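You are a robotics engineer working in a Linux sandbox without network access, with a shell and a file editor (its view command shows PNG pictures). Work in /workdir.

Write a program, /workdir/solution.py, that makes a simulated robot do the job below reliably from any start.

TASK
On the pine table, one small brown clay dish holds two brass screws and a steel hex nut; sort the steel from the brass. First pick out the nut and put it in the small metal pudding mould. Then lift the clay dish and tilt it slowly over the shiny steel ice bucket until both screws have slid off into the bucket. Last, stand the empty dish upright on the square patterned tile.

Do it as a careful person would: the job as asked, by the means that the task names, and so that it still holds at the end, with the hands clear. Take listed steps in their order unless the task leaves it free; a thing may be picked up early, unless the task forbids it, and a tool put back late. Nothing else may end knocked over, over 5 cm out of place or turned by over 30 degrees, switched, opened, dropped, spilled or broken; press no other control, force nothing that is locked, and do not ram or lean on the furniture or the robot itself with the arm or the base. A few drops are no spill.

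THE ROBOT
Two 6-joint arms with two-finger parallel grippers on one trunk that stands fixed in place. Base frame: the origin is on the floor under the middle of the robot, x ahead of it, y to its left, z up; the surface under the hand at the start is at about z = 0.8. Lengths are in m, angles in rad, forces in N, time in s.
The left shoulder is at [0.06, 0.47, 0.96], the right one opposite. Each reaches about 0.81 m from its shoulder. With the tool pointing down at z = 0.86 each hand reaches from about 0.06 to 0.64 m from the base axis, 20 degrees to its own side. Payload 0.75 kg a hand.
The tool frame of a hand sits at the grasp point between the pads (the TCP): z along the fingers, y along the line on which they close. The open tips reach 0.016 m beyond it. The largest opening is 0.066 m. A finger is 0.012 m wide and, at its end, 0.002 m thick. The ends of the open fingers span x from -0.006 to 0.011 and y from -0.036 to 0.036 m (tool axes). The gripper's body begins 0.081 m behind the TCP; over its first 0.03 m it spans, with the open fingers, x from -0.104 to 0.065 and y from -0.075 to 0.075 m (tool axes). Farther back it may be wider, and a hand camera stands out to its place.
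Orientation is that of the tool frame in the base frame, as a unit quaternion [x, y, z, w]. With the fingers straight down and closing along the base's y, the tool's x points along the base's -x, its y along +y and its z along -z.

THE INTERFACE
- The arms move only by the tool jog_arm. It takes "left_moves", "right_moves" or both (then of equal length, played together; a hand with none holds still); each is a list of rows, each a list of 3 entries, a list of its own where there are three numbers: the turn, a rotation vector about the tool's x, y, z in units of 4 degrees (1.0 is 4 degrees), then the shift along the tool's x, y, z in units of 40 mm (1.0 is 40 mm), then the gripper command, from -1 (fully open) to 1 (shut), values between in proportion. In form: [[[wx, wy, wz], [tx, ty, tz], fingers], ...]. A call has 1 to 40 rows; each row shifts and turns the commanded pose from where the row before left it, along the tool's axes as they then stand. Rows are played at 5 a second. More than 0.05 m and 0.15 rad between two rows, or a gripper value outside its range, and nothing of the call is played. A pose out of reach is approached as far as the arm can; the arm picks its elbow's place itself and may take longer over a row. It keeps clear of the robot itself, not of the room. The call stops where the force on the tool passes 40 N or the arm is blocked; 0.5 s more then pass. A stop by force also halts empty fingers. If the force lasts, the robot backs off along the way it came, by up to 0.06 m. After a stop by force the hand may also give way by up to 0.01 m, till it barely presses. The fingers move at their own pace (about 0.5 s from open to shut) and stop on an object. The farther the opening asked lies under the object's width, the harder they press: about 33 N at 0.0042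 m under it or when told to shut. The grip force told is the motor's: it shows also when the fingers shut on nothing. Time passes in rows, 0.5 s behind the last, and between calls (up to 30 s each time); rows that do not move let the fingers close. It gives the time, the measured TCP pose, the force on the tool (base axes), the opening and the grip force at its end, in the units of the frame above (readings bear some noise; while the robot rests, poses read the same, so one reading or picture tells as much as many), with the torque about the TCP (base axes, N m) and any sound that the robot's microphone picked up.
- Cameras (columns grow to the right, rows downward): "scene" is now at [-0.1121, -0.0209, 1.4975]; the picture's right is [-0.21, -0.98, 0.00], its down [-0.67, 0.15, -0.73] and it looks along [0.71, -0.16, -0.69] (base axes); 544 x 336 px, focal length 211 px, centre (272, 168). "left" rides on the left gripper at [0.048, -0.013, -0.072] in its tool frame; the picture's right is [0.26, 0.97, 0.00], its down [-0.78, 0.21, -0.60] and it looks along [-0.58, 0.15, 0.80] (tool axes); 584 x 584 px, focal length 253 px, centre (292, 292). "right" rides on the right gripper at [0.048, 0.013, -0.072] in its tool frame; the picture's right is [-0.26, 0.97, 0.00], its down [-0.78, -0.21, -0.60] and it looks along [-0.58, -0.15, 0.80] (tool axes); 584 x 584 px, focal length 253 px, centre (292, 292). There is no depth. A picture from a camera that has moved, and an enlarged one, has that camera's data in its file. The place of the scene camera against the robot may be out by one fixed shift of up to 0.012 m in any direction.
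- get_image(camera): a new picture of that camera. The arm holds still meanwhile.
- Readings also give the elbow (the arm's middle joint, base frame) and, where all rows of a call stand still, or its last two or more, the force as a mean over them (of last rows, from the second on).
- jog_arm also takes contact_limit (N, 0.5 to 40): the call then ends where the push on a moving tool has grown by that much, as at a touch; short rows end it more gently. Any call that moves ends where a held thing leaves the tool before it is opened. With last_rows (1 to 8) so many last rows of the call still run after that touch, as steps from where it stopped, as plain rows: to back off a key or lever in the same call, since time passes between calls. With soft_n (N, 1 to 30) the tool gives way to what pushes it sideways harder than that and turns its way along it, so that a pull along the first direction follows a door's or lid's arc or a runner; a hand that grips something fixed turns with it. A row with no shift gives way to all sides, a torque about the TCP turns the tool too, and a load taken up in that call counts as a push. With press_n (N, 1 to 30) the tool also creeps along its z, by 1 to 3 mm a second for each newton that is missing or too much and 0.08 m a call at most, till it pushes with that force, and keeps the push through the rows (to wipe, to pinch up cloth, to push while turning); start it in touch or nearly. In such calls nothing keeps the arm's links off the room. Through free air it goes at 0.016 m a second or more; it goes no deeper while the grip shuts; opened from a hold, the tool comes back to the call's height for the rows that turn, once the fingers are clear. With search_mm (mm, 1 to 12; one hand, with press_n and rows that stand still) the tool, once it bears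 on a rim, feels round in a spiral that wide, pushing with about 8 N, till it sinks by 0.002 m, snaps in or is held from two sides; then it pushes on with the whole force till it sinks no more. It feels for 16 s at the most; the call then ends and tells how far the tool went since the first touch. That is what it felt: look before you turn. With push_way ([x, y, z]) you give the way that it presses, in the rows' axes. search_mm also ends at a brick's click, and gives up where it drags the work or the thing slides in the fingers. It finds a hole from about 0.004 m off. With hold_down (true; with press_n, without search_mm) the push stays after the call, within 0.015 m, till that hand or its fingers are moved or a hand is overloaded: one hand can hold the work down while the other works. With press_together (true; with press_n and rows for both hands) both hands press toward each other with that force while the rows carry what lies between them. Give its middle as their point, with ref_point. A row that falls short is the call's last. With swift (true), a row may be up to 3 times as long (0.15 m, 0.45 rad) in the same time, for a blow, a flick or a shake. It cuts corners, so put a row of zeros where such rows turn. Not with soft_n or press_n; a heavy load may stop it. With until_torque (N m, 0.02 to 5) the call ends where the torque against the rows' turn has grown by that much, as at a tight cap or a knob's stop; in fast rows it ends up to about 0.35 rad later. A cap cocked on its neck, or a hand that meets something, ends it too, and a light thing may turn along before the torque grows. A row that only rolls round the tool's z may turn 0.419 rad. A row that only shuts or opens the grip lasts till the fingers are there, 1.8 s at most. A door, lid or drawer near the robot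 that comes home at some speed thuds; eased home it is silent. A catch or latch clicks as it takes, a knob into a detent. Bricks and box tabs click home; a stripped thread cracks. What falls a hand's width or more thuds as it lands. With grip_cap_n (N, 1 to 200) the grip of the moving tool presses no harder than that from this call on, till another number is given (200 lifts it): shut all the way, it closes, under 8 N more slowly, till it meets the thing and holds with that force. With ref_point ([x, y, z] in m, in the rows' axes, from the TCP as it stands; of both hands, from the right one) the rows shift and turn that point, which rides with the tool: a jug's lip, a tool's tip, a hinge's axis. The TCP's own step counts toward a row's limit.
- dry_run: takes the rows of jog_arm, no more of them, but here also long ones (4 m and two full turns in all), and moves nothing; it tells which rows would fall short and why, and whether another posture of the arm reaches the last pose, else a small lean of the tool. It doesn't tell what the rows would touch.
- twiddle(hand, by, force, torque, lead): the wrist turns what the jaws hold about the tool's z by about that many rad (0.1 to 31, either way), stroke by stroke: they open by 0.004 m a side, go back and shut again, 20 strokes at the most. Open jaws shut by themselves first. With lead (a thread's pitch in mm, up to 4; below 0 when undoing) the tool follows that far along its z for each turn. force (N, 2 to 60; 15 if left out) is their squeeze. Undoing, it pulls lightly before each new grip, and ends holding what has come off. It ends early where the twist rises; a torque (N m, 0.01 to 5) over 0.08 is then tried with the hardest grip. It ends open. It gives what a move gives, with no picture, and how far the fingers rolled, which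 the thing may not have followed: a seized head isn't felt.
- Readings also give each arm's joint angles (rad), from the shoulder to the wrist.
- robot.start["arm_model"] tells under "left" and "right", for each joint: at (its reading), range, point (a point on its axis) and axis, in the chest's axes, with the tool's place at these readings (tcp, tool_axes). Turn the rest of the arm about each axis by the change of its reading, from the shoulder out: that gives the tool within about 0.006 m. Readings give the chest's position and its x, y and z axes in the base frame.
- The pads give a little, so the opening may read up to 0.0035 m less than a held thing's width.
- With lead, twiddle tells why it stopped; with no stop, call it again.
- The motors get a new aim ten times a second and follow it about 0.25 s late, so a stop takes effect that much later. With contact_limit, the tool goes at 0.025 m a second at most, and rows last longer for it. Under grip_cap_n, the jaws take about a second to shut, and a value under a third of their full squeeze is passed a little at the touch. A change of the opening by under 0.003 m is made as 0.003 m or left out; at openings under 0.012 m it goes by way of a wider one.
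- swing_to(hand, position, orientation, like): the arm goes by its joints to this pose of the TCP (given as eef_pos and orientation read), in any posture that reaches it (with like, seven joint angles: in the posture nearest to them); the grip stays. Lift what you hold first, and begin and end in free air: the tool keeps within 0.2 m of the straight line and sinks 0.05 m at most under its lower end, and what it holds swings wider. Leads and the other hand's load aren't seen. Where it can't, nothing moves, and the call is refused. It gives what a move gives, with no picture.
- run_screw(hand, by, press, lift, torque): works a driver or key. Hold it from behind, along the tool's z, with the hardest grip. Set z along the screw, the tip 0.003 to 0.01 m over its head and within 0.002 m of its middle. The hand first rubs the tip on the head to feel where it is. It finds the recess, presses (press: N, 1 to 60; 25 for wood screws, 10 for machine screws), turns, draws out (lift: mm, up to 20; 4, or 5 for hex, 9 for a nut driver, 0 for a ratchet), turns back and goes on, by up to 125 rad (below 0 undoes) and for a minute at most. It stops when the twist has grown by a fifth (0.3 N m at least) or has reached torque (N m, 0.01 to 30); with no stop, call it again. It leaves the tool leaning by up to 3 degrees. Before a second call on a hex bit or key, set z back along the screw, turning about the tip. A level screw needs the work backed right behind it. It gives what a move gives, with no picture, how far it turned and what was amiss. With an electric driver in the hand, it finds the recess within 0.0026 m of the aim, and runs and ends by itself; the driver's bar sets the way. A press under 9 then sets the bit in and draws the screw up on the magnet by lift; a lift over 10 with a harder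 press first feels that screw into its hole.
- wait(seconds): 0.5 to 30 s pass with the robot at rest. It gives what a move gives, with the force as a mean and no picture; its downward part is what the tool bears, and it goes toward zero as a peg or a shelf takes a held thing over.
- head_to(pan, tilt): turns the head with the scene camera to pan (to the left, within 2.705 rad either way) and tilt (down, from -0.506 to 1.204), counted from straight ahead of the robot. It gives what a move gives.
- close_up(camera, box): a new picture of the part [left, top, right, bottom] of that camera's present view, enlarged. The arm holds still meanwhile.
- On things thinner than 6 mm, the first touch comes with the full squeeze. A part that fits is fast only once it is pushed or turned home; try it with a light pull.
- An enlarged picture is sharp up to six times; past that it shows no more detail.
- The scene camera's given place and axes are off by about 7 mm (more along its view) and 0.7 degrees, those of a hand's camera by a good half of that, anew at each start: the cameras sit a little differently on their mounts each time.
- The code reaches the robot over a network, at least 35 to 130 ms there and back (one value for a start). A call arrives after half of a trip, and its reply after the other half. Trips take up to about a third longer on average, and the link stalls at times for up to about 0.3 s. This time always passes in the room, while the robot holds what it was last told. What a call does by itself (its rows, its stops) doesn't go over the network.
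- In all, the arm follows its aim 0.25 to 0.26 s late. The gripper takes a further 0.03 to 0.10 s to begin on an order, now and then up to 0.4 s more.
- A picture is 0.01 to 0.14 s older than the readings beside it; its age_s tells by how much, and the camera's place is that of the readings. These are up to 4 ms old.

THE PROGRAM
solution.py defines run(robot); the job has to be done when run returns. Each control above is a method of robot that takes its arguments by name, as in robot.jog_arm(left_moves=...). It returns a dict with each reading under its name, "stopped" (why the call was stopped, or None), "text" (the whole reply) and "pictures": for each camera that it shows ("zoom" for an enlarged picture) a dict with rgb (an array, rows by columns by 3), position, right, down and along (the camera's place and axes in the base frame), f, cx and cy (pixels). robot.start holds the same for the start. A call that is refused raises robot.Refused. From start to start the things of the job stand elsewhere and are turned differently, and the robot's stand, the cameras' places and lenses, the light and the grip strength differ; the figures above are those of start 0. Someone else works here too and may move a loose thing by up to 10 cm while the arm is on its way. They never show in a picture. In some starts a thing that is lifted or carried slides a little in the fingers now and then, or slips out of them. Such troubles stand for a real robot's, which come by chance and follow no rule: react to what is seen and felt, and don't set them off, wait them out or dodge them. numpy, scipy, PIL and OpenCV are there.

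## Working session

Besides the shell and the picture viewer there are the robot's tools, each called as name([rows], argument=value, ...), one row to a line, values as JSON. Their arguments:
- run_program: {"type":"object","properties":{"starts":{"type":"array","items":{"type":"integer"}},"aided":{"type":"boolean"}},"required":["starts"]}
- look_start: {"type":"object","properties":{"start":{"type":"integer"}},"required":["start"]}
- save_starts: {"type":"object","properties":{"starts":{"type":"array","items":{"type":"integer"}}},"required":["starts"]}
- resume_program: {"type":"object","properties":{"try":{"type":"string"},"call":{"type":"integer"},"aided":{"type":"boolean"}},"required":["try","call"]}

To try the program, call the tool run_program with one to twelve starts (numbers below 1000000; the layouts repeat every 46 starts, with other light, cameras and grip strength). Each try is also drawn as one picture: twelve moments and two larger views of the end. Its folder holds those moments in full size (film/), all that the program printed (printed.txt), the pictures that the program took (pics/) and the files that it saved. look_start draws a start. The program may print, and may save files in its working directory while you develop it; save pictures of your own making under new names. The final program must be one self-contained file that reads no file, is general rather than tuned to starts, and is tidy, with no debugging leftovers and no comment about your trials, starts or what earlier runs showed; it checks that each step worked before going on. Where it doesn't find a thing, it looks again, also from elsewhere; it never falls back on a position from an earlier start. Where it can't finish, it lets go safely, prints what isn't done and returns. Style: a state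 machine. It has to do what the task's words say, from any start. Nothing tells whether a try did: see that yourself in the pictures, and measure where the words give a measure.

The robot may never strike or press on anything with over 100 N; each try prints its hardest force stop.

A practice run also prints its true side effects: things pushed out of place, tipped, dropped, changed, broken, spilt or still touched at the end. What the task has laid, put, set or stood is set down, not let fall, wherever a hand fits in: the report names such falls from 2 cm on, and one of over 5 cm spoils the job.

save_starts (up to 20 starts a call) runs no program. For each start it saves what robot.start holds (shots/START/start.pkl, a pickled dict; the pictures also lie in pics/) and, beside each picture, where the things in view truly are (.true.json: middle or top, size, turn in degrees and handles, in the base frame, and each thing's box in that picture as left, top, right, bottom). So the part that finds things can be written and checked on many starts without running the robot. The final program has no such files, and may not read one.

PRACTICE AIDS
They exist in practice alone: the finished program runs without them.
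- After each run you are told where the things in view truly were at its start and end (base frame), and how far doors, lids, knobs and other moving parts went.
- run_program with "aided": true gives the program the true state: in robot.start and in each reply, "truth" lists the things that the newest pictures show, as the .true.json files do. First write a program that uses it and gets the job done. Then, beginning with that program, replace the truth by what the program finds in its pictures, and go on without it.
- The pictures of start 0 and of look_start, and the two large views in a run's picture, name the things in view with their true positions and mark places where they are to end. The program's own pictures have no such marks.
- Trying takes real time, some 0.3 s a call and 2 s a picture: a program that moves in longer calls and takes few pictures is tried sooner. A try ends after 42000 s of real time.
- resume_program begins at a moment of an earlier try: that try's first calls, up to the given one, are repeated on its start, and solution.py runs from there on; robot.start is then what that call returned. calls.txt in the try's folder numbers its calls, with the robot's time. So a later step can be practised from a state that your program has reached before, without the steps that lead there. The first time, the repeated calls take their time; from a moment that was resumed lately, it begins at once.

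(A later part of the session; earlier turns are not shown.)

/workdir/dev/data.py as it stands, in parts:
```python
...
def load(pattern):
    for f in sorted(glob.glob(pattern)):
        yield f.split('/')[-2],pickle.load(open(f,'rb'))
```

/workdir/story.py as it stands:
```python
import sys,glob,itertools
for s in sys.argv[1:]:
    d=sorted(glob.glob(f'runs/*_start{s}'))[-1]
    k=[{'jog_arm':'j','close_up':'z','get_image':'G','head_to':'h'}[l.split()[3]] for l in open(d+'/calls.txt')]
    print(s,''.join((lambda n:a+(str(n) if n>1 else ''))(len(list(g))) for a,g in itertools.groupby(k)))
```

run_program(starts=[3036,3037,3038,3039,3040,3041,3042,3043,3044,3045,3046,3047])

```text
start 3036: the program ran to its end; ended at 178 s after 156 calls; force stops 0; side effects: none; picture: runs/062_start3036/film.png
truly, at the start (base frame, m): hex nut middle [0.531, -0.121, 0.81], turned 93.0 degrees; flan mould middle [0.381, -0.036, 0.824], turned 66.0 degrees; small clay dish middle [0.52, -0.122, 0.817], turned 90.0 degrees; ice bucket middle [0.56, 0.048, 0.859], turned 90.0 degrees; brass screw middle [0.519, -0.142, 0.81], turned 96.0 degrees; tile coaster middle [0.537, -0.261, 0.804], turned 41.0 degrees
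truly, at the end (base frame, m): hex nut middle [0.379, -0.036, 0.808], turned 65.0 degrees; flan mould middle [0.381, -0.036, 0.824], turned 66.0 degrees; small clay dish middle [0.54, -0.262, 0.825], turned 15.0 degrees; ice bucket middle [0.56, 0.048, 0.859], turned 90.0 degrees; brass screw middle [0.569, 0.035, 0.807], turned 121.0 degrees; brass screw middle [0.534, 0.049, 0.807], turned 82.0 degrees; tile coaster middle [0.537, -0.261, 0.804], turned 41.0 degrees
truly, parts that move: olive pitter lever turns from 0 (shut) to 80 (open) degrees: -0 at the start, -0 to -0 on the way, -0 at the end; almond cracker lever turns from 0 (shut) to 80 (open) degrees: -0 at the start, -0 to -0 on the way, -0 at the end
Setback: the dish slipped from the fingers

start 3037: the program ran to its end; ended at 185 s after 167 calls; force stops 0; side effects: none; picture: runs/062_start3037/film.png
truly, at the start (base frame, m): hex nut middle [0.587, 0.011, 0.81], turned 93.0 degrees; flan mould middle [0.37, 0.162, 0.824], turned 179.0 degrees; small clay dish middle [0.576, 0.01, 0.817], turned 90.0 degrees; ice bucket middle [0.604, 0.222, 0.859], turned -2.0 degrees; brass screw middle [0.568, 0.033, 0.81], turned 89.0 degrees; brass screw middle [0.575, -0.01, 0.81], turned 96.0 degrees; tile coaster middle [0.517, -0.137, 0.804], turned 55.0 degrees
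truly, at the end (base frame, m): hex nut middle [0.368, 0.172, 0.808], turned 40.0 degrees; flan mould middle [0.37, 0.162, 0.824], turned 179.0 degrees; small clay dish middle [0.52, -0.141, 0.825], turned 92.0 degrees; ice bucket middle [0.604, 0.222, 0.859], turned -2.0 degrees; brass screw middle [0.614, 0.228, 0.808], turned 21.0 degrees; brass screw middle [0.619, 0.203, 0.808], turned -136.0 degrees; tile coaster middle [0.517, -0.137, 0.804], turned 55.0 degrees
truly, parts that move: olive pitter lever turns from 0 (shut) to 80 (open) degrees: -0 at the start, -0 to -0 on the way, -0 at the end; burger press lever turns from 0 (shut) to 80 (open) degrees: -0 at the start, -0 to -0 on the way, -0 at the end; almond cracker lever turns from 0 (shut) to 80 (open) degrees: -0 at the start, -0 to -0 on the way, -0 at the end

start 3038: the program ran to its end; ended at 217 s after 204 calls; force stops 0; side effects: none; picture: runs/062_start3038/film.png
truly, at the start (base frame, m): hex nut middle [0.531, -0.076, 0.81], turned 93.0 degrees; flan mould middle [0.38, 0.095, 0.824], turned -55.0 degrees; small clay dish middle [0.52, -0.077, 0.817], turned 90.0 degrees; ice bucket middle [0.56, 0.093, 0.859], turned 90.0 degrees; brass screw middle [0.512, -0.054, 0.81], turned 89.0 degrees; brass screw middle [0.519, -0.097, 0.81], turned 96.0 degrees; tile coaster middle [0.492, -0.223, 0.804], turned -91.0 degrees
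truly, at the end (base frame, m): hex nut middle [0.387, 0.107, 0.808], turned 120.0 degrees; flan mould middle [0.384, 0.1, 0.824], turned -51.0 degrees; small clay dish middle [0.491, -0.219, 0.825], turned -21.0 degrees; ice bucket middle [0.56, 0.093, 0.859], turned 90.0 degrees; brass screw middle [0.546, 0.108, 0.815], turned -43.0 degrees; brass screw middle [0.542, 0.107, 0.808], turned 25.0 degrees; tile coaster middle [0.492, -0.223, 0.804], turned -91.0 degrees
truly, parts that move: olive pitter lever turns from 0 (shut) to 80 (open) degrees: -0 at the start, -0 to -0 on the way, -0 at the end

start 3039: the program ran to its end; ended at 189 s after 163 calls; force stops 0; side effects: none; picture: runs/062_start3039/film.png
truly, at the start (base frame, m): hex nut middle [0.47, 0.06, 0.81], turned 93.0 degrees; flan mould middle [0.352, 0.351, 0.824], turned -121.0 degrees; small clay dish middle [0.459, 0.06, 0.817], turned 90.0 degrees; ice bucket middle [0.499, 0.23, 0.859], turned 90.0 degrees; brass screw middle [0.451, 0.083, 0.81], turned 89.0 degrees; tile coaster middle [0.418, -0.206, 0.804], turned -166.0 degrees
truly, at the end (base frame, m): hex nut middle [0.355, 0.351, 0.808], turned 81.0 degrees; flan mould middle [0.352, 0.351, 0.824], turned -121.0 degrees; small clay dish middle [0.417, -0.202, 0.825], turned -35.0 degrees; ice bucket middle [0.499, 0.23, 0.859], turned 90.0 degrees; brass screw middle [0.505, 0.254, 0.807], turned -164.0 degrees; brass screw middle [0.494, 0.215, 0.808], turned -144.0 degrees; tile coaster middle [0.418, -0.206, 0.804], turned -166.0 degrees

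start 3040: the program ran to its end; ended at 131 s after 127 calls; force stops 0; side effects: none; picture: runs/062_start3040/film.png
truly, at the start (base frame, m): flan mould middle [0.351, 0.313, 0.824], turned 2.0 degrees; small clay dish middle [0.52, 0.172, 0.817], turned 90.0 degrees; ice bucket middle [0.556, 0.354, 0.859], turned -99.0 degrees; brass screw middle [0.512, 0.195, 0.81], turned 89.0 degrees; brass screw middle [0.519, 0.152, 0.81], turned 96.0 degrees; tile coaster middle [0.43, 0.021, 0.804], turned 62.0 degrees
truly, at the end (base frame, m): hex nut middle [0.357, 0.312, 0.808], turned 66.0 degrees; flan mould middle [0.351, 0.313, 0.824], turned 2.0 degrees; small clay dish middle [0.434, 0.019, 0.825], turned 87.0 degrees; ice bucket middle [0.556, 0.354, 0.859], turned -99.0 degrees; brass screw middle [0.548, 0.361, 0.807], turned 163.0 degrees; brass screw middle [0.56, 0.358, 0.814], turned -100.0 degrees; tile coaster middle [0.43, 0.021, 0.804], turned 62.0 degrees

start 3041: the program ran to its end; ended at 257 s after 250 calls; force stops 0; side effects: hex nut on the floor; picture: runs/062_start3041/film.png
truly, at the start (base frame, m): flan mould middle [0.34, 0.225, 0.824], turned -163.0 degrees; small clay dish middle [0.52, 0.086, 0.817], turned 90.0 degrees; ice bucket middle [0.567, 0.37, 0.859], turned 88.0 degrees; tile coaster middle [0.455, -0.113, 0.804], turned -45.0 degrees
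truly, at the end (base frame, m): flan mould middle [0.34, 0.225, 0.824], turned -163.0 degrees; small clay dish middle [0.52, 0.086, 0.817], turned 90.0 degrees; ice bucket middle [0.567, 0.37, 0.859], turned 88.0 degrees; brass screw middle [0.512, 0.109, 0.81], turned 89.0 degrees; brass screw middle [0.519, 0.066, 0.81], turned 96.0 degrees; tile coaster middle [0.455, -0.113, 0.804], turned -45.0 degrees
Setback: the nut slipped from the fingers
Setback: the nut is not to be found
Setback: the nut is not to be found
Setback: the nut is not to be found
Setback: the nut is not to be found
Setback: the nut is not to be found
Not done: the nut is not in the mould; the screws are not both in the bucket; the dish is not on the tile

start 3042: the program ran to its end; ended at 264 s after 232 calls; force stops 0; side effects: none; picture: runs/062_start3042/film.png
truly, at the start (base frame, m): hex nut middle [0.477, -0.09, 0.81], turned 93.0 degrees; flan mould middle [0.342, 0.111, 0.824], turned -113.0 degrees; small clay dish middle [0.466, -0.09, 0.817], turned 90.0 degrees; ice bucket middle [0.506, 0.08, 0.859], turned 90.0 degrees; brass screw middle [0.458, -0.067, 0.81], turned 89.0 degrees; brass screw middle [0.465, -0.11, 0.81], turned 96.0 degrees; tile coaster middle [0.444, -0.215, 0.804], turned 177.0 degrees
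truly, at the end (base frame, m): hex nut middle [0.345, 0.121, 0.808], turned 143.0 degrees; flan mould middle [0.342, 0.112, 0.824], turned -112.0 degrees; small clay dish middle [0.445, -0.21, 0.825], turned 25.0 degrees; ice bucket middle [0.506, 0.08, 0.859], turned 90.0 degrees; brass screw middle [0.506, 0.096, 0.807], turned 8.0 degrees; brass screw middle [0.49, 0.072, 0.808], turned -174.0 degrees; tile coaster middle [0.444, -0.215, 0.804], turned 178.0 degrees
Setback: the dish slipped from the fingers
Setback: the dish slipped from the fingers

start 3043: the program ran to its end; ended at 181 s after 164 calls; force stops 0; side effects: none; picture: runs/062_start3043/film.png
truly, at the start (base frame, m): hex nut middle [0.531, -0.037, 0.81], turned 93.0 degrees; flan mould middle [0.342, 0.244, 0.824], turned -40.0 degrees; small clay dish middle [0.52, -0.037, 0.817], turned 90.0 degrees; ice bucket middle [0.56, 0.133, 0.859], turned 90.0 degrees; brass screw middle [0.512, -0.014, 0.81], turned 89.0 degrees; brass screw middle [0.519, -0.057, 0.81], turned 96.0 degrees; tile coaster middle [0.486, -0.309, 0.804], turned 108.0 degrees
truly, at the end (base frame, m): hex nut middle [0.342, 0.253, 0.808], turned -3.0 degrees; flan mould middle [0.342, 0.244, 0.824], turned -40.0 degrees; small clay dish middle [0.48, -0.306, 0.825], turned 15.0 degrees; ice bucket middle [0.56, 0.133, 0.859], turned 90.0 degrees; brass screw middle [0.563, 0.139, 0.808], turned -118.0 degrees; brass screw middle [0.543, 0.137, 0.807], turned 68.0 degrees; tile coaster middle [0.486, -0.309, 0.804], turned 108.0 degrees
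truly, parts that move: olive pitter lever turns from 0 (shut) to 80 (open) degrees: -0 at the start, -0 to -0 on the way, -0 at the end

start 3044: the program ran to its end; ended at 211 s after 187 calls; force stops 0; side effects: none; picture: runs/062_start3044/film.png
truly, at the start (base frame, m): hex nut middle [0.531, 0.023, 0.81], turned 93.0 degrees; flan mould middle [0.369, 0.179, 0.824], turned -41.0 degrees; small clay dish middle [0.52, 0.023, 0.817], turned 90.0 degrees; ice bucket middle [0.56, 0.193, 0.859], turned 90.0 degrees; brass screw middle [0.512, 0.046, 0.81], turned 89.0 degrees; brass screw middle [0.519, 0.003, 0.81], turned 96.0 degrees; tile coaster middle [0.404, -0.169, 0.804], turned 78.0 degrees
truly, at the end (base frame, m): hex nut middle [0.363, 0.177, 0.808], turned 122.0 degrees; flan mould middle [0.369, 0.179, 0.824], turned -41.0 degrees; small clay dish middle [0.402, -0.167, 0.825], turned 24.0 degrees; ice bucket middle [0.56, 0.193, 0.859], turned 90.0 degrees; brass screw middle [0.557, 0.197, 0.807], turned 144.0 degrees; brass screw middle [0.579, 0.18, 0.808], turned -163.0 degrees; tile coaster middle [0.404, -0.169, 0.804], turned 78.0 degrees
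truly, parts that move: olive pitter lever turns from 0 (shut) to 80 (open) degrees: -0 at the start, -0 to -0 on the way, -0 at the end; almond cracker lever turns from 0 (shut) to 80 (open) degrees: -0 at the start, -0 to -0 on the way, -0 at the end
Setback: the right camera does not find the dish standing

start 3045: the program ran to its end; ended at 179 s after 163 calls; force stops 0; side effects: none; picture: runs/062_start3045/film.png
truly, at the start (base frame, m): hex nut middle [0.531, 0.016, 0.81], turned 93.0 degrees; flan mould middle [0.4, 0.151, 0.824], turned -81.0 degrees; small clay dish middle [0.52, 0.016, 0.817], turned 90.0 degrees; ice bucket middle [0.559, 0.204, 0.859], turned 82.0 degrees; brass screw middle [0.512, 0.039, 0.81], turned 89.0 degrees; brass screw middle [0.519, -0.004, 0.81], turned 96.0 degrees; tile coaster middle [0.524, -0.172, 0.804], turned 7.0 degrees
truly, at the end (base frame, m): hex nut middle [0.394, 0.153, 0.808], turned 86.0 degrees; flan mould middle [0.4, 0.151, 0.824], turned -81.0 degrees; small clay dish middle [0.519, -0.172, 0.825], turned 39.0 degrees; ice bucket middle [0.559, 0.204, 0.859], turned 82.0 degrees; brass screw middle [0.557, 0.198, 0.807], turned -117.0 degrees; brass screw middle [0.564, 0.184, 0.812], turned -51.0 degrees; tile coaster middle [0.524, -0.172, 0.804], turned 7.0 degrees
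truly, parts that move: almond cracker lever turns from 0 (shut) to 80 (open) degrees: -0 at the start, -0 to -0 on the way, -0 at the end

start 3046: the program ran to its end; ended at 149 s after 129 calls; force stops 0; side effects: none; picture: runs/062_start3046/film.png
truly, at the start (base frame, m): hex nut middle [0.531, 0.104, 0.81], turned 93.0 degrees; flan mould middle [0.385, 0.245, 0.824], turned -110.0 degrees; small clay dish middle [0.52, 0.104, 0.817], turned 90.0 degrees; ice bucket middle [0.556, 0.319, 0.859], turned -82.0 degrees; brass screw middle [0.512, 0.127, 0.81], turned 89.0 degrees; brass screw middle [0.519, 0.084, 0.81], turned 96.0 degrees; tile coaster middle [0.455, -0.023, 0.804], turned -99.0 degrees
truly, at the end (base frame, m): hex nut middle [0.384, 0.244, 0.808], turned -3.0 degrees; flan mould middle [0.385, 0.245, 0.824], turned -110.0 degrees; small clay dish middle [0.458, -0.025, 0.825], turned 61.0 degrees; ice bucket middle [0.556, 0.319, 0.859], turned -82.0 degrees; brass screw middle [0.564, 0.315, 0.807], turned 32.0 degrees; brass screw middle [0.564, 0.29, 0.807], turned -170.0 degrees; tile coaster middle [0.455, -0.023, 0.804], turned -99.0 degrees
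truly, parts that move: almond cracker lever turns from 0 (shut) to 80 (open) degrees: -0 at the start, -0 to -0 on the way, -0 at the end

start 3047: the program ran to its end; ended at 152 s after 130 calls; force stops 0; side effects: none; picture: runs/062_start3047/film.png
truly, at the start (base frame, m): hex nut middle [0.531, 0.088, 0.81], turned 93.0 degrees; flan mould middle [0.406, 0.221, 0.824], turned 177.0 degrees; small clay dish middle [0.52, 0.088, 0.817], turned 90.0 degrees; ice bucket middle [0.56, 0.258, 0.859], turned 90.0 degrees; brass screw middle [0.512, 0.111, 0.81], turned 89.0 degrees; brass screw middle [0.519, 0.068, 0.81], turned 96.0 degrees; tile coaster middle [0.428, -0.061, 0.804], turned -162.0 degrees
truly, at the end (base frame, m): hex nut middle [0.409, 0.221, 0.808], turned 35.0 degrees; flan mould middle [0.406, 0.221, 0.824], turned 177.0 degrees; small clay dish middle [0.432, -0.064, 0.825], turned 48.0 degrees; ice bucket middle [0.56, 0.258, 0.859], turned 90.0 degrees; brass screw middle [0.579, 0.27, 0.808], turned -71.0 degrees; brass screw middle [0.547, 0.267, 0.807], turned 101.0 degrees; tile coaster middle [0.428, -0.061, 0.804], turned -162.0 degrees
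```

```bash
cd /workdir && python story.py 3041 3042 3036; sed -n 28,44p runs/062_start3041/calls.txt | cut -c1-120; ls runs/062_start3041/pics | grep -E 'left' | grep png | head -9 | tr '\n' ' '; grep -l "nut slipped" runs/*/printed.txt | tr '\n' ' '; echo; grep -l "dish slipped" runs/*/printed.txt | wc -l; ls runs | wc -l;  python - <<'EOF'
import cv2,numpy as np,glob,json
D='runs/062_start3041/pics/'
F=[f for f in sorted(glob.glob(D+'*.png')) if 24<int(f.split('/')[-1][:3])<58]
print([f.split('/')[-1] for f in F])
L=[f for f in F if 'left' in f]
for f in L: print(f[-12:],json.load(open(f[:-3]+'json'))['position'])
Z=[f for f in F if 'zoom' in f and int(f.split('/')[-1][:3])>33][:6]
a=[cv2.resize(cv2.imread(f),(330,330),interpolation=cv2.INTER_AREA) for f in L[-4:]];a+=[0*a[0]]*(4-len(a))
z=[cv2.resize(cv2.imread(f),(440,272),interpolation=cv2.INTER_AREA) for f in Z]
cv2.imwrite('v/a.png',np.vstack([np.hstack(a),np.hstack(z[:3]),np.hstack(z[3:])]))
EOF
```

```text
3041 jGjGhGz11j2z4Gj2Gj6z4Gj5z11jz4GjGj2z4Gj2Gj2GjGj2GjGj2z11jz4Gj2Gj2z4GjGj2GjGj2GjGj2z11jz4Gj2Gj2z4Gj2Gj2GjGj2GjGj2z11jz4Gj2Gj2z4GjGj2GjGj2GjGj2z11jz4Gj3Gj2z4GjGj2GjGj2GjGj2
3042 jGjGhGz11j2z4Gj2Gj9z4GjGj5Gjz6j2z4Gj2GjGj3Gj5z11j2z4Gj2Gj2Gj3Gj5z11j2z4Gj3GjGj3Gj2Gzjzj3G2jz4j9z11j2Gjz11j2z4Gj3Gj2Gj3Gjz4j7z13
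3036 jGjGhGz11j2z4Gj2Gj8z4GjGj5Gjz6j2z4GjGj2Gj7z11j2z4GjGj2Gj3Gj2Gzjzj3G2jz4j9z13j2Gjz13
28 19.8 s jog_arm
29 20.7 s jog_arm
30 22.7 s jog_arm
31 24.2 s jog_arm
32 26.8 s jog_arm
33 29.7 s jog_arm
34 29.8 s close_up
35 29.9 s close_up
36 29.9 s close_up
37 30.1 s close_up
38 30.2 s get_image
39 32.2 s jog_arm
40 33.8 s jog_arm
41 36.5 s jog_arm
42 37.7 s jog_arm
43 40.8 s jog_arm
44 40.9 s close_up
000_left.png 002_left.png 026_left.png 030_left.png 043_left.png 068_left.png 070_left.png 078_left.png 082_left.png runs/014_start3/printed.txt runs/020_start24/printed.txt runs/020_start26/printed.txt runs/020_start31/printed.txt runs/020_start9/printed.txt runs/021_start24/printed.txt runs/021_start25/printed.txt runs/021_start28/printed.txt runs/036_start411/printed.txt runs/062_start3041/printed.txt 
44
320
['025_zoom.png', '026_left.png', '030_left.png', '039_zoom.png', '040_zoom.png', '041_zoom.png', '042_zoom.png', '043_left.png', '050_zoom.png', '051_zoom.png', '052_zoom.png', '053_zoom.png', '054_zoom.png', '055_zoom.png', '056_zoom.png', '057_zoom.png']
026_left.png [0.3911, 0.0896, 0.9939]
030_left.png [0.4521, 0.0852, 0.8849]
043_left.png [0.2702, 0.2588, 1.0214]
```

View /workdir/v/a.png

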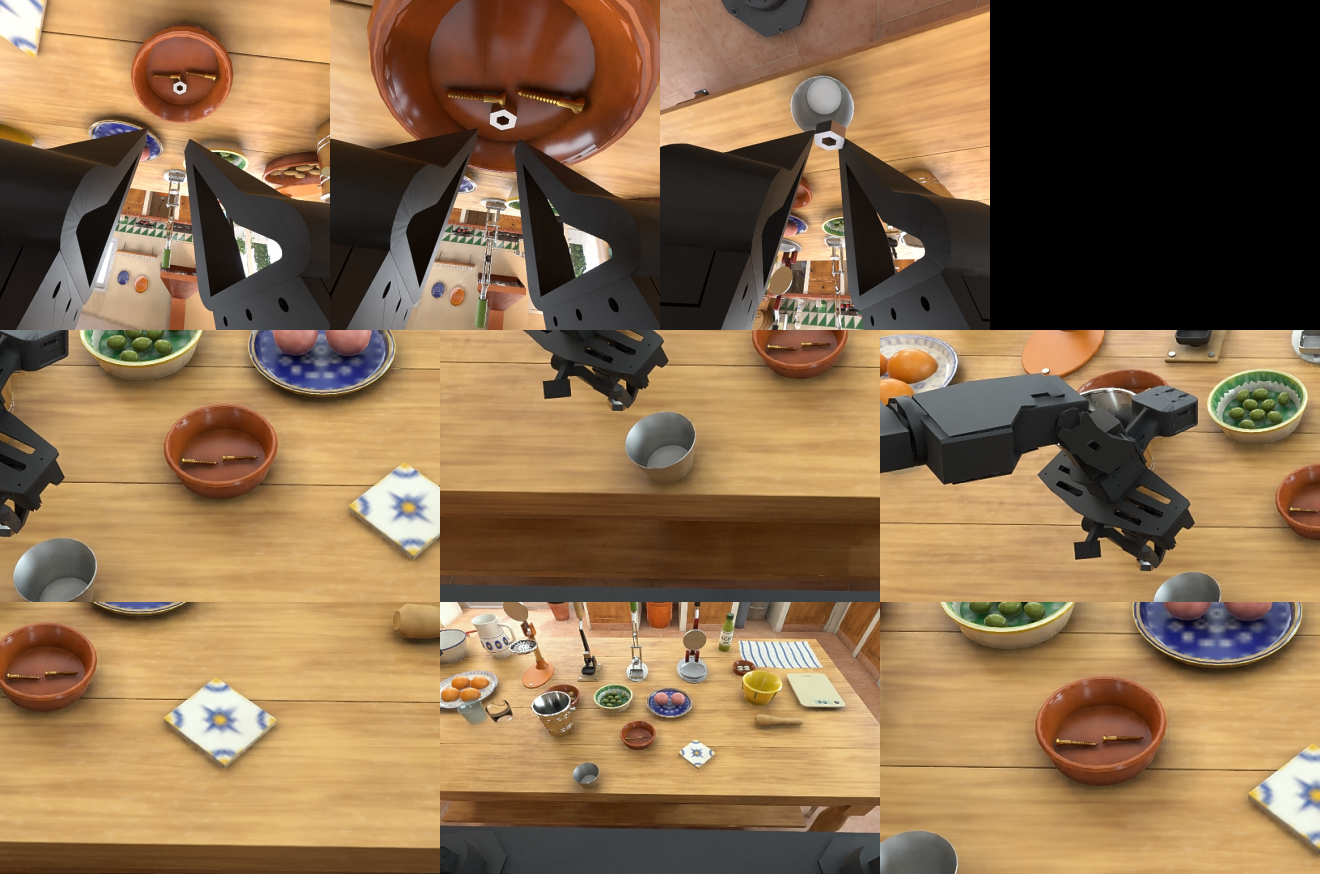

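```bash
cd /workdir && cat > t70.py <<'EOF'
import cv2,numpy as np,glob,json,sys,re
def crop(d):
    F=sorted(glob.glob(d+'/pics/*.png'));k=''.join('z' if 'zoom' in f else 's' if 'scene' in f else 'h' for f in F)
    m=[x.end()-1 for x in re.finditer('hz{4}h',k)]
    if not m: return None
    f=F[m[0]];im=cv2.imread(f);cx=292
    im=cv2.resize(im[185:295,cx-55:cx+55],(165,165),interpolation=cv2.INTER_CUBIC);cv2.putText(im,d.split('start')[1],(2,14),0,0.5,(0,255,0),1);return im
D=['runs/062_start3041','runs/036_start411']+sorted(sum([glob.glob(f'runs/{a}_*') for a in sys.argv[1:]],[]))
ims=[i for i in map(crop,D) if i is not None][:40]
while len(ims)%8: ims.append(0*ims[0])
cv2.imwrite('v/a.png',np.vstack([np.hstack(ims[i:i+8]) for i in range(0,len(ims),8)]))
EOF
python t70.py 062 061 059 057; cat runs/036_start411/printed.txt; grep -h -A12 "^PICK_PART" runs/0{54,58,60,61}_*/log.txt | grep -E "0.000 ->|miss" | cut -c1-75 | paste - - | awk '{$1="";print}' | head -30
```

```text
Setback: the nut slipped from the fingers
Setback: the dish slipped from the fingers
Setback: there is no clear way for the left arm
Setback: the dish slipped from the fingers
Setback: the dish slipped from the fingers
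 miss [ 1.1 -0.6 1.5] F [5.8, -5.6, 5.8] gap#32 0.000 -> 0.0164 23.2 tip [0.584 0.16 0.811]
 miss [3.8 1.7 3. ] F [0.2, -3.5, 9.0] gap#34 0.000 -> 0.0164 32.3 tip [0.537 0.033 0.81 ]
 miss [ 3.1 -0.6 7.5] F [-10.2, 12.7, 7.3] gap#32 0.000 -> 0.0163 33.1 tip [ 0.593 -0.026 0.813]
 miss [ 1.1 -2.1 7.3] F [-20.2, 17.7, 5.4] gap#35 0.000 -> 0.0163 33.1 tip [0.637 0.068 0.808]
 miss [ 0.1 -0.4 2.3] F [6.1, -7.9, 9.1] gap#34 0.000 -> 0.0166 26.8 tip [0.531 0.096 0.809]
 miss [ 1.3 -0. 4.4] F [2.0, -2.6, 7.3] gap#32 0.000 -> 0.0184 33.7 tip [0.59 0.074 0.808]
 miss [ 1.7 -0.5 3.2] F [0.1, -1.4, 6.8] gap#31 0.000 -> 0.0182 32.9 tip [0.501 0.014 0.808]
 miss [0.4 0.6 4.9] F [-9.9, -10.6, 7.3] gap#36 0.000 -> 0.0164 33.1 tip [ 0.584 -0.012 0.81 ]
 miss [ 1.7 -0.8 3.1] F [4.7, -7.7, 7.8] gap#32 0.000 -> 0.0186 32.8 tip [0.535 0.053 0.811]
 miss [2.3 1.1 6.2] F [-12.0, 12.3, 7.6] glide#31 miss [ 1.7 -0.1 3.7] F [-2.2, 0.9, 6.5]
 0.000 -> 0.0184 25.4 tip [0.535 0.053 0.812] glide#29 miss [ 2.6 -0.1 5.9] F [-0.4, 1.9, 6.9]
 0.000 -> 0.0164 33.6 tip [0.541 0.027 0.809] glide#30 miss [ 3.8 -1.1 4.9] F [6.1, -6.9, 6.0]
 0.000 -> 0.0168 22.0 tip [0.536 0.038 0.81 ] glide#30 miss [ 1.1 -0.1 2.9] F [-0.2, -1.2, 6.6]
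 0.000 -> 0.0165 33.3 tip [ 0.536 -0.077 0.807] glide#47 miss [3.6 2.8 5. ] F [2.7, 2.2, 5.9]
 0.000 -> 0.0165 31.6 tip [ 0.54 -0.086 0.806] glide#46 miss [1.1 1.9 4.7] F [6.5, 6.2, 6.3]
 0.000 -> 0.0166 29.6 tip [ 0.584 -0.014 0.811] glide#50 miss [1.7 0.9 2.6] F [3.4, 2.1, 6.0]
 0.000 -> 0.0163 33.0 tip [ 0.457 -0.094 0.811] glide#46 miss [-0.1 1.8 1.3] F [-4.2, -3.7, 7.6]
 0.000 -> 0.0168 26.1 tip [ 0.534 -0.153 0.806] glide#49 miss [ 2.4 -2.1 5.1] F [5.2, -5.9, 6.1]
 miss [ 3.8 -1.2 3.4] F [6.5, -7.3, 5.5] gap#47 0.000 -> 0.0180 32.8 tip [0.537 0.052 0.812]
 miss [ 2.7 -0.7 7.2] F [2.9, -3.3, 7.3] gap#54 0.000 -> 0.0166 26.1 tip [0.639 0.071 0.807]
 miss [0.7 2.1 5.6] F [-11.0, 13.8, 7.0] gap#63 0.000 -> 0.0184 21.3 tip [0.539 0.005 0.806]
```

View /workdir/v/a.png

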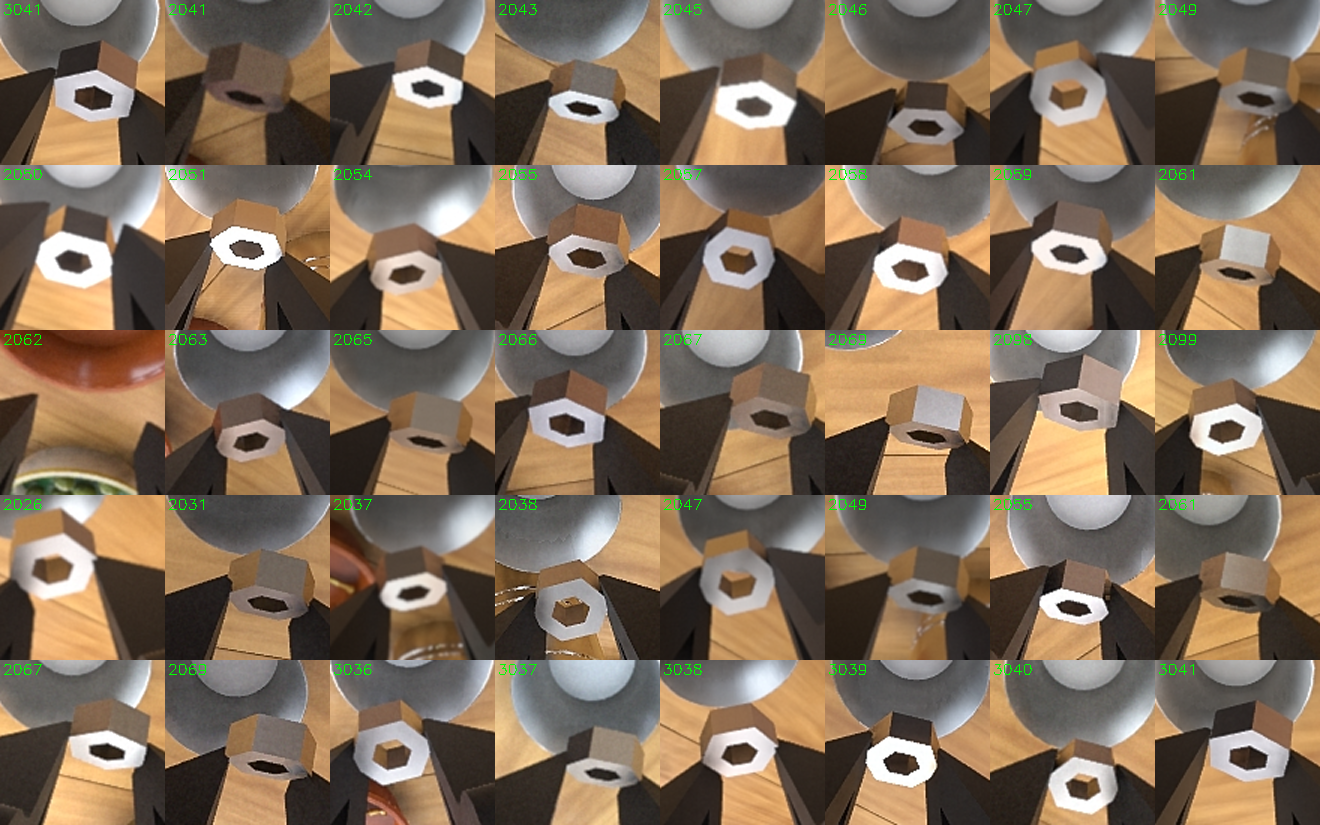

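```bash
cd /workdir && cmp solution.py final_v7.py && wc solution.py && ls && awk 'length>120' solution.py | wc -l
```

```text
 1826 10685 89363 solution.py
a0.txt
a1.txt
a2.txt
bucket.pkl
bucket_files.pkl
build.sh
cast.npy
chk.py
db.sh
dev
e.py
fb.sh
final_v1.py
final_v2.py
final_v3.py
final_v4.py
final_v5.py
final_v6.py
final_v7.py
k0.txt
k1.txt
lg.sh
log.txt
mont.py
mould.pkl
mould.py
o0.txt
o2.txt
o3.txt
o5.txt
o_new.txt
o_old.txt
pics
runs
sh.py
shots
sm.sh
solution.py
src
src_v3
src_v4
src_v5
src_v6
start0
story.py
t1.py
t10.py
t11.py
t12.py
t13.py
t14.py
t15.py
t16.py
t17.py
t18.py
t19.py
t2.py
t20.py
t21.py
t22.py
t23.py
t24.py
t25.py
t26.py
t27.py
t28.py
t29.py
t3.py
t30.py
t31.py
t32.py
t33.py
t34.py
t35.py
t36.py
t37.py
t38.py
t39.py
t4.py
t40.py
t41.py
t42.py
t43.py
t44.py
t45.py
t46.py
t47.py
t48.py
t49.py
t5.py
t50.py
t51.py
t52.py
t53.py
t54.py
t55.py
t56.py
t57.py
t58.py
t59.py
t6.py
t60.py
t61.py
t62.py
t63.py
t64.py
t65.py
t66.py
t67.py
t68.py
t69.py
t7.py
t70.py
t8.py
t9.py
tab.py
tab2.py
v
0
```

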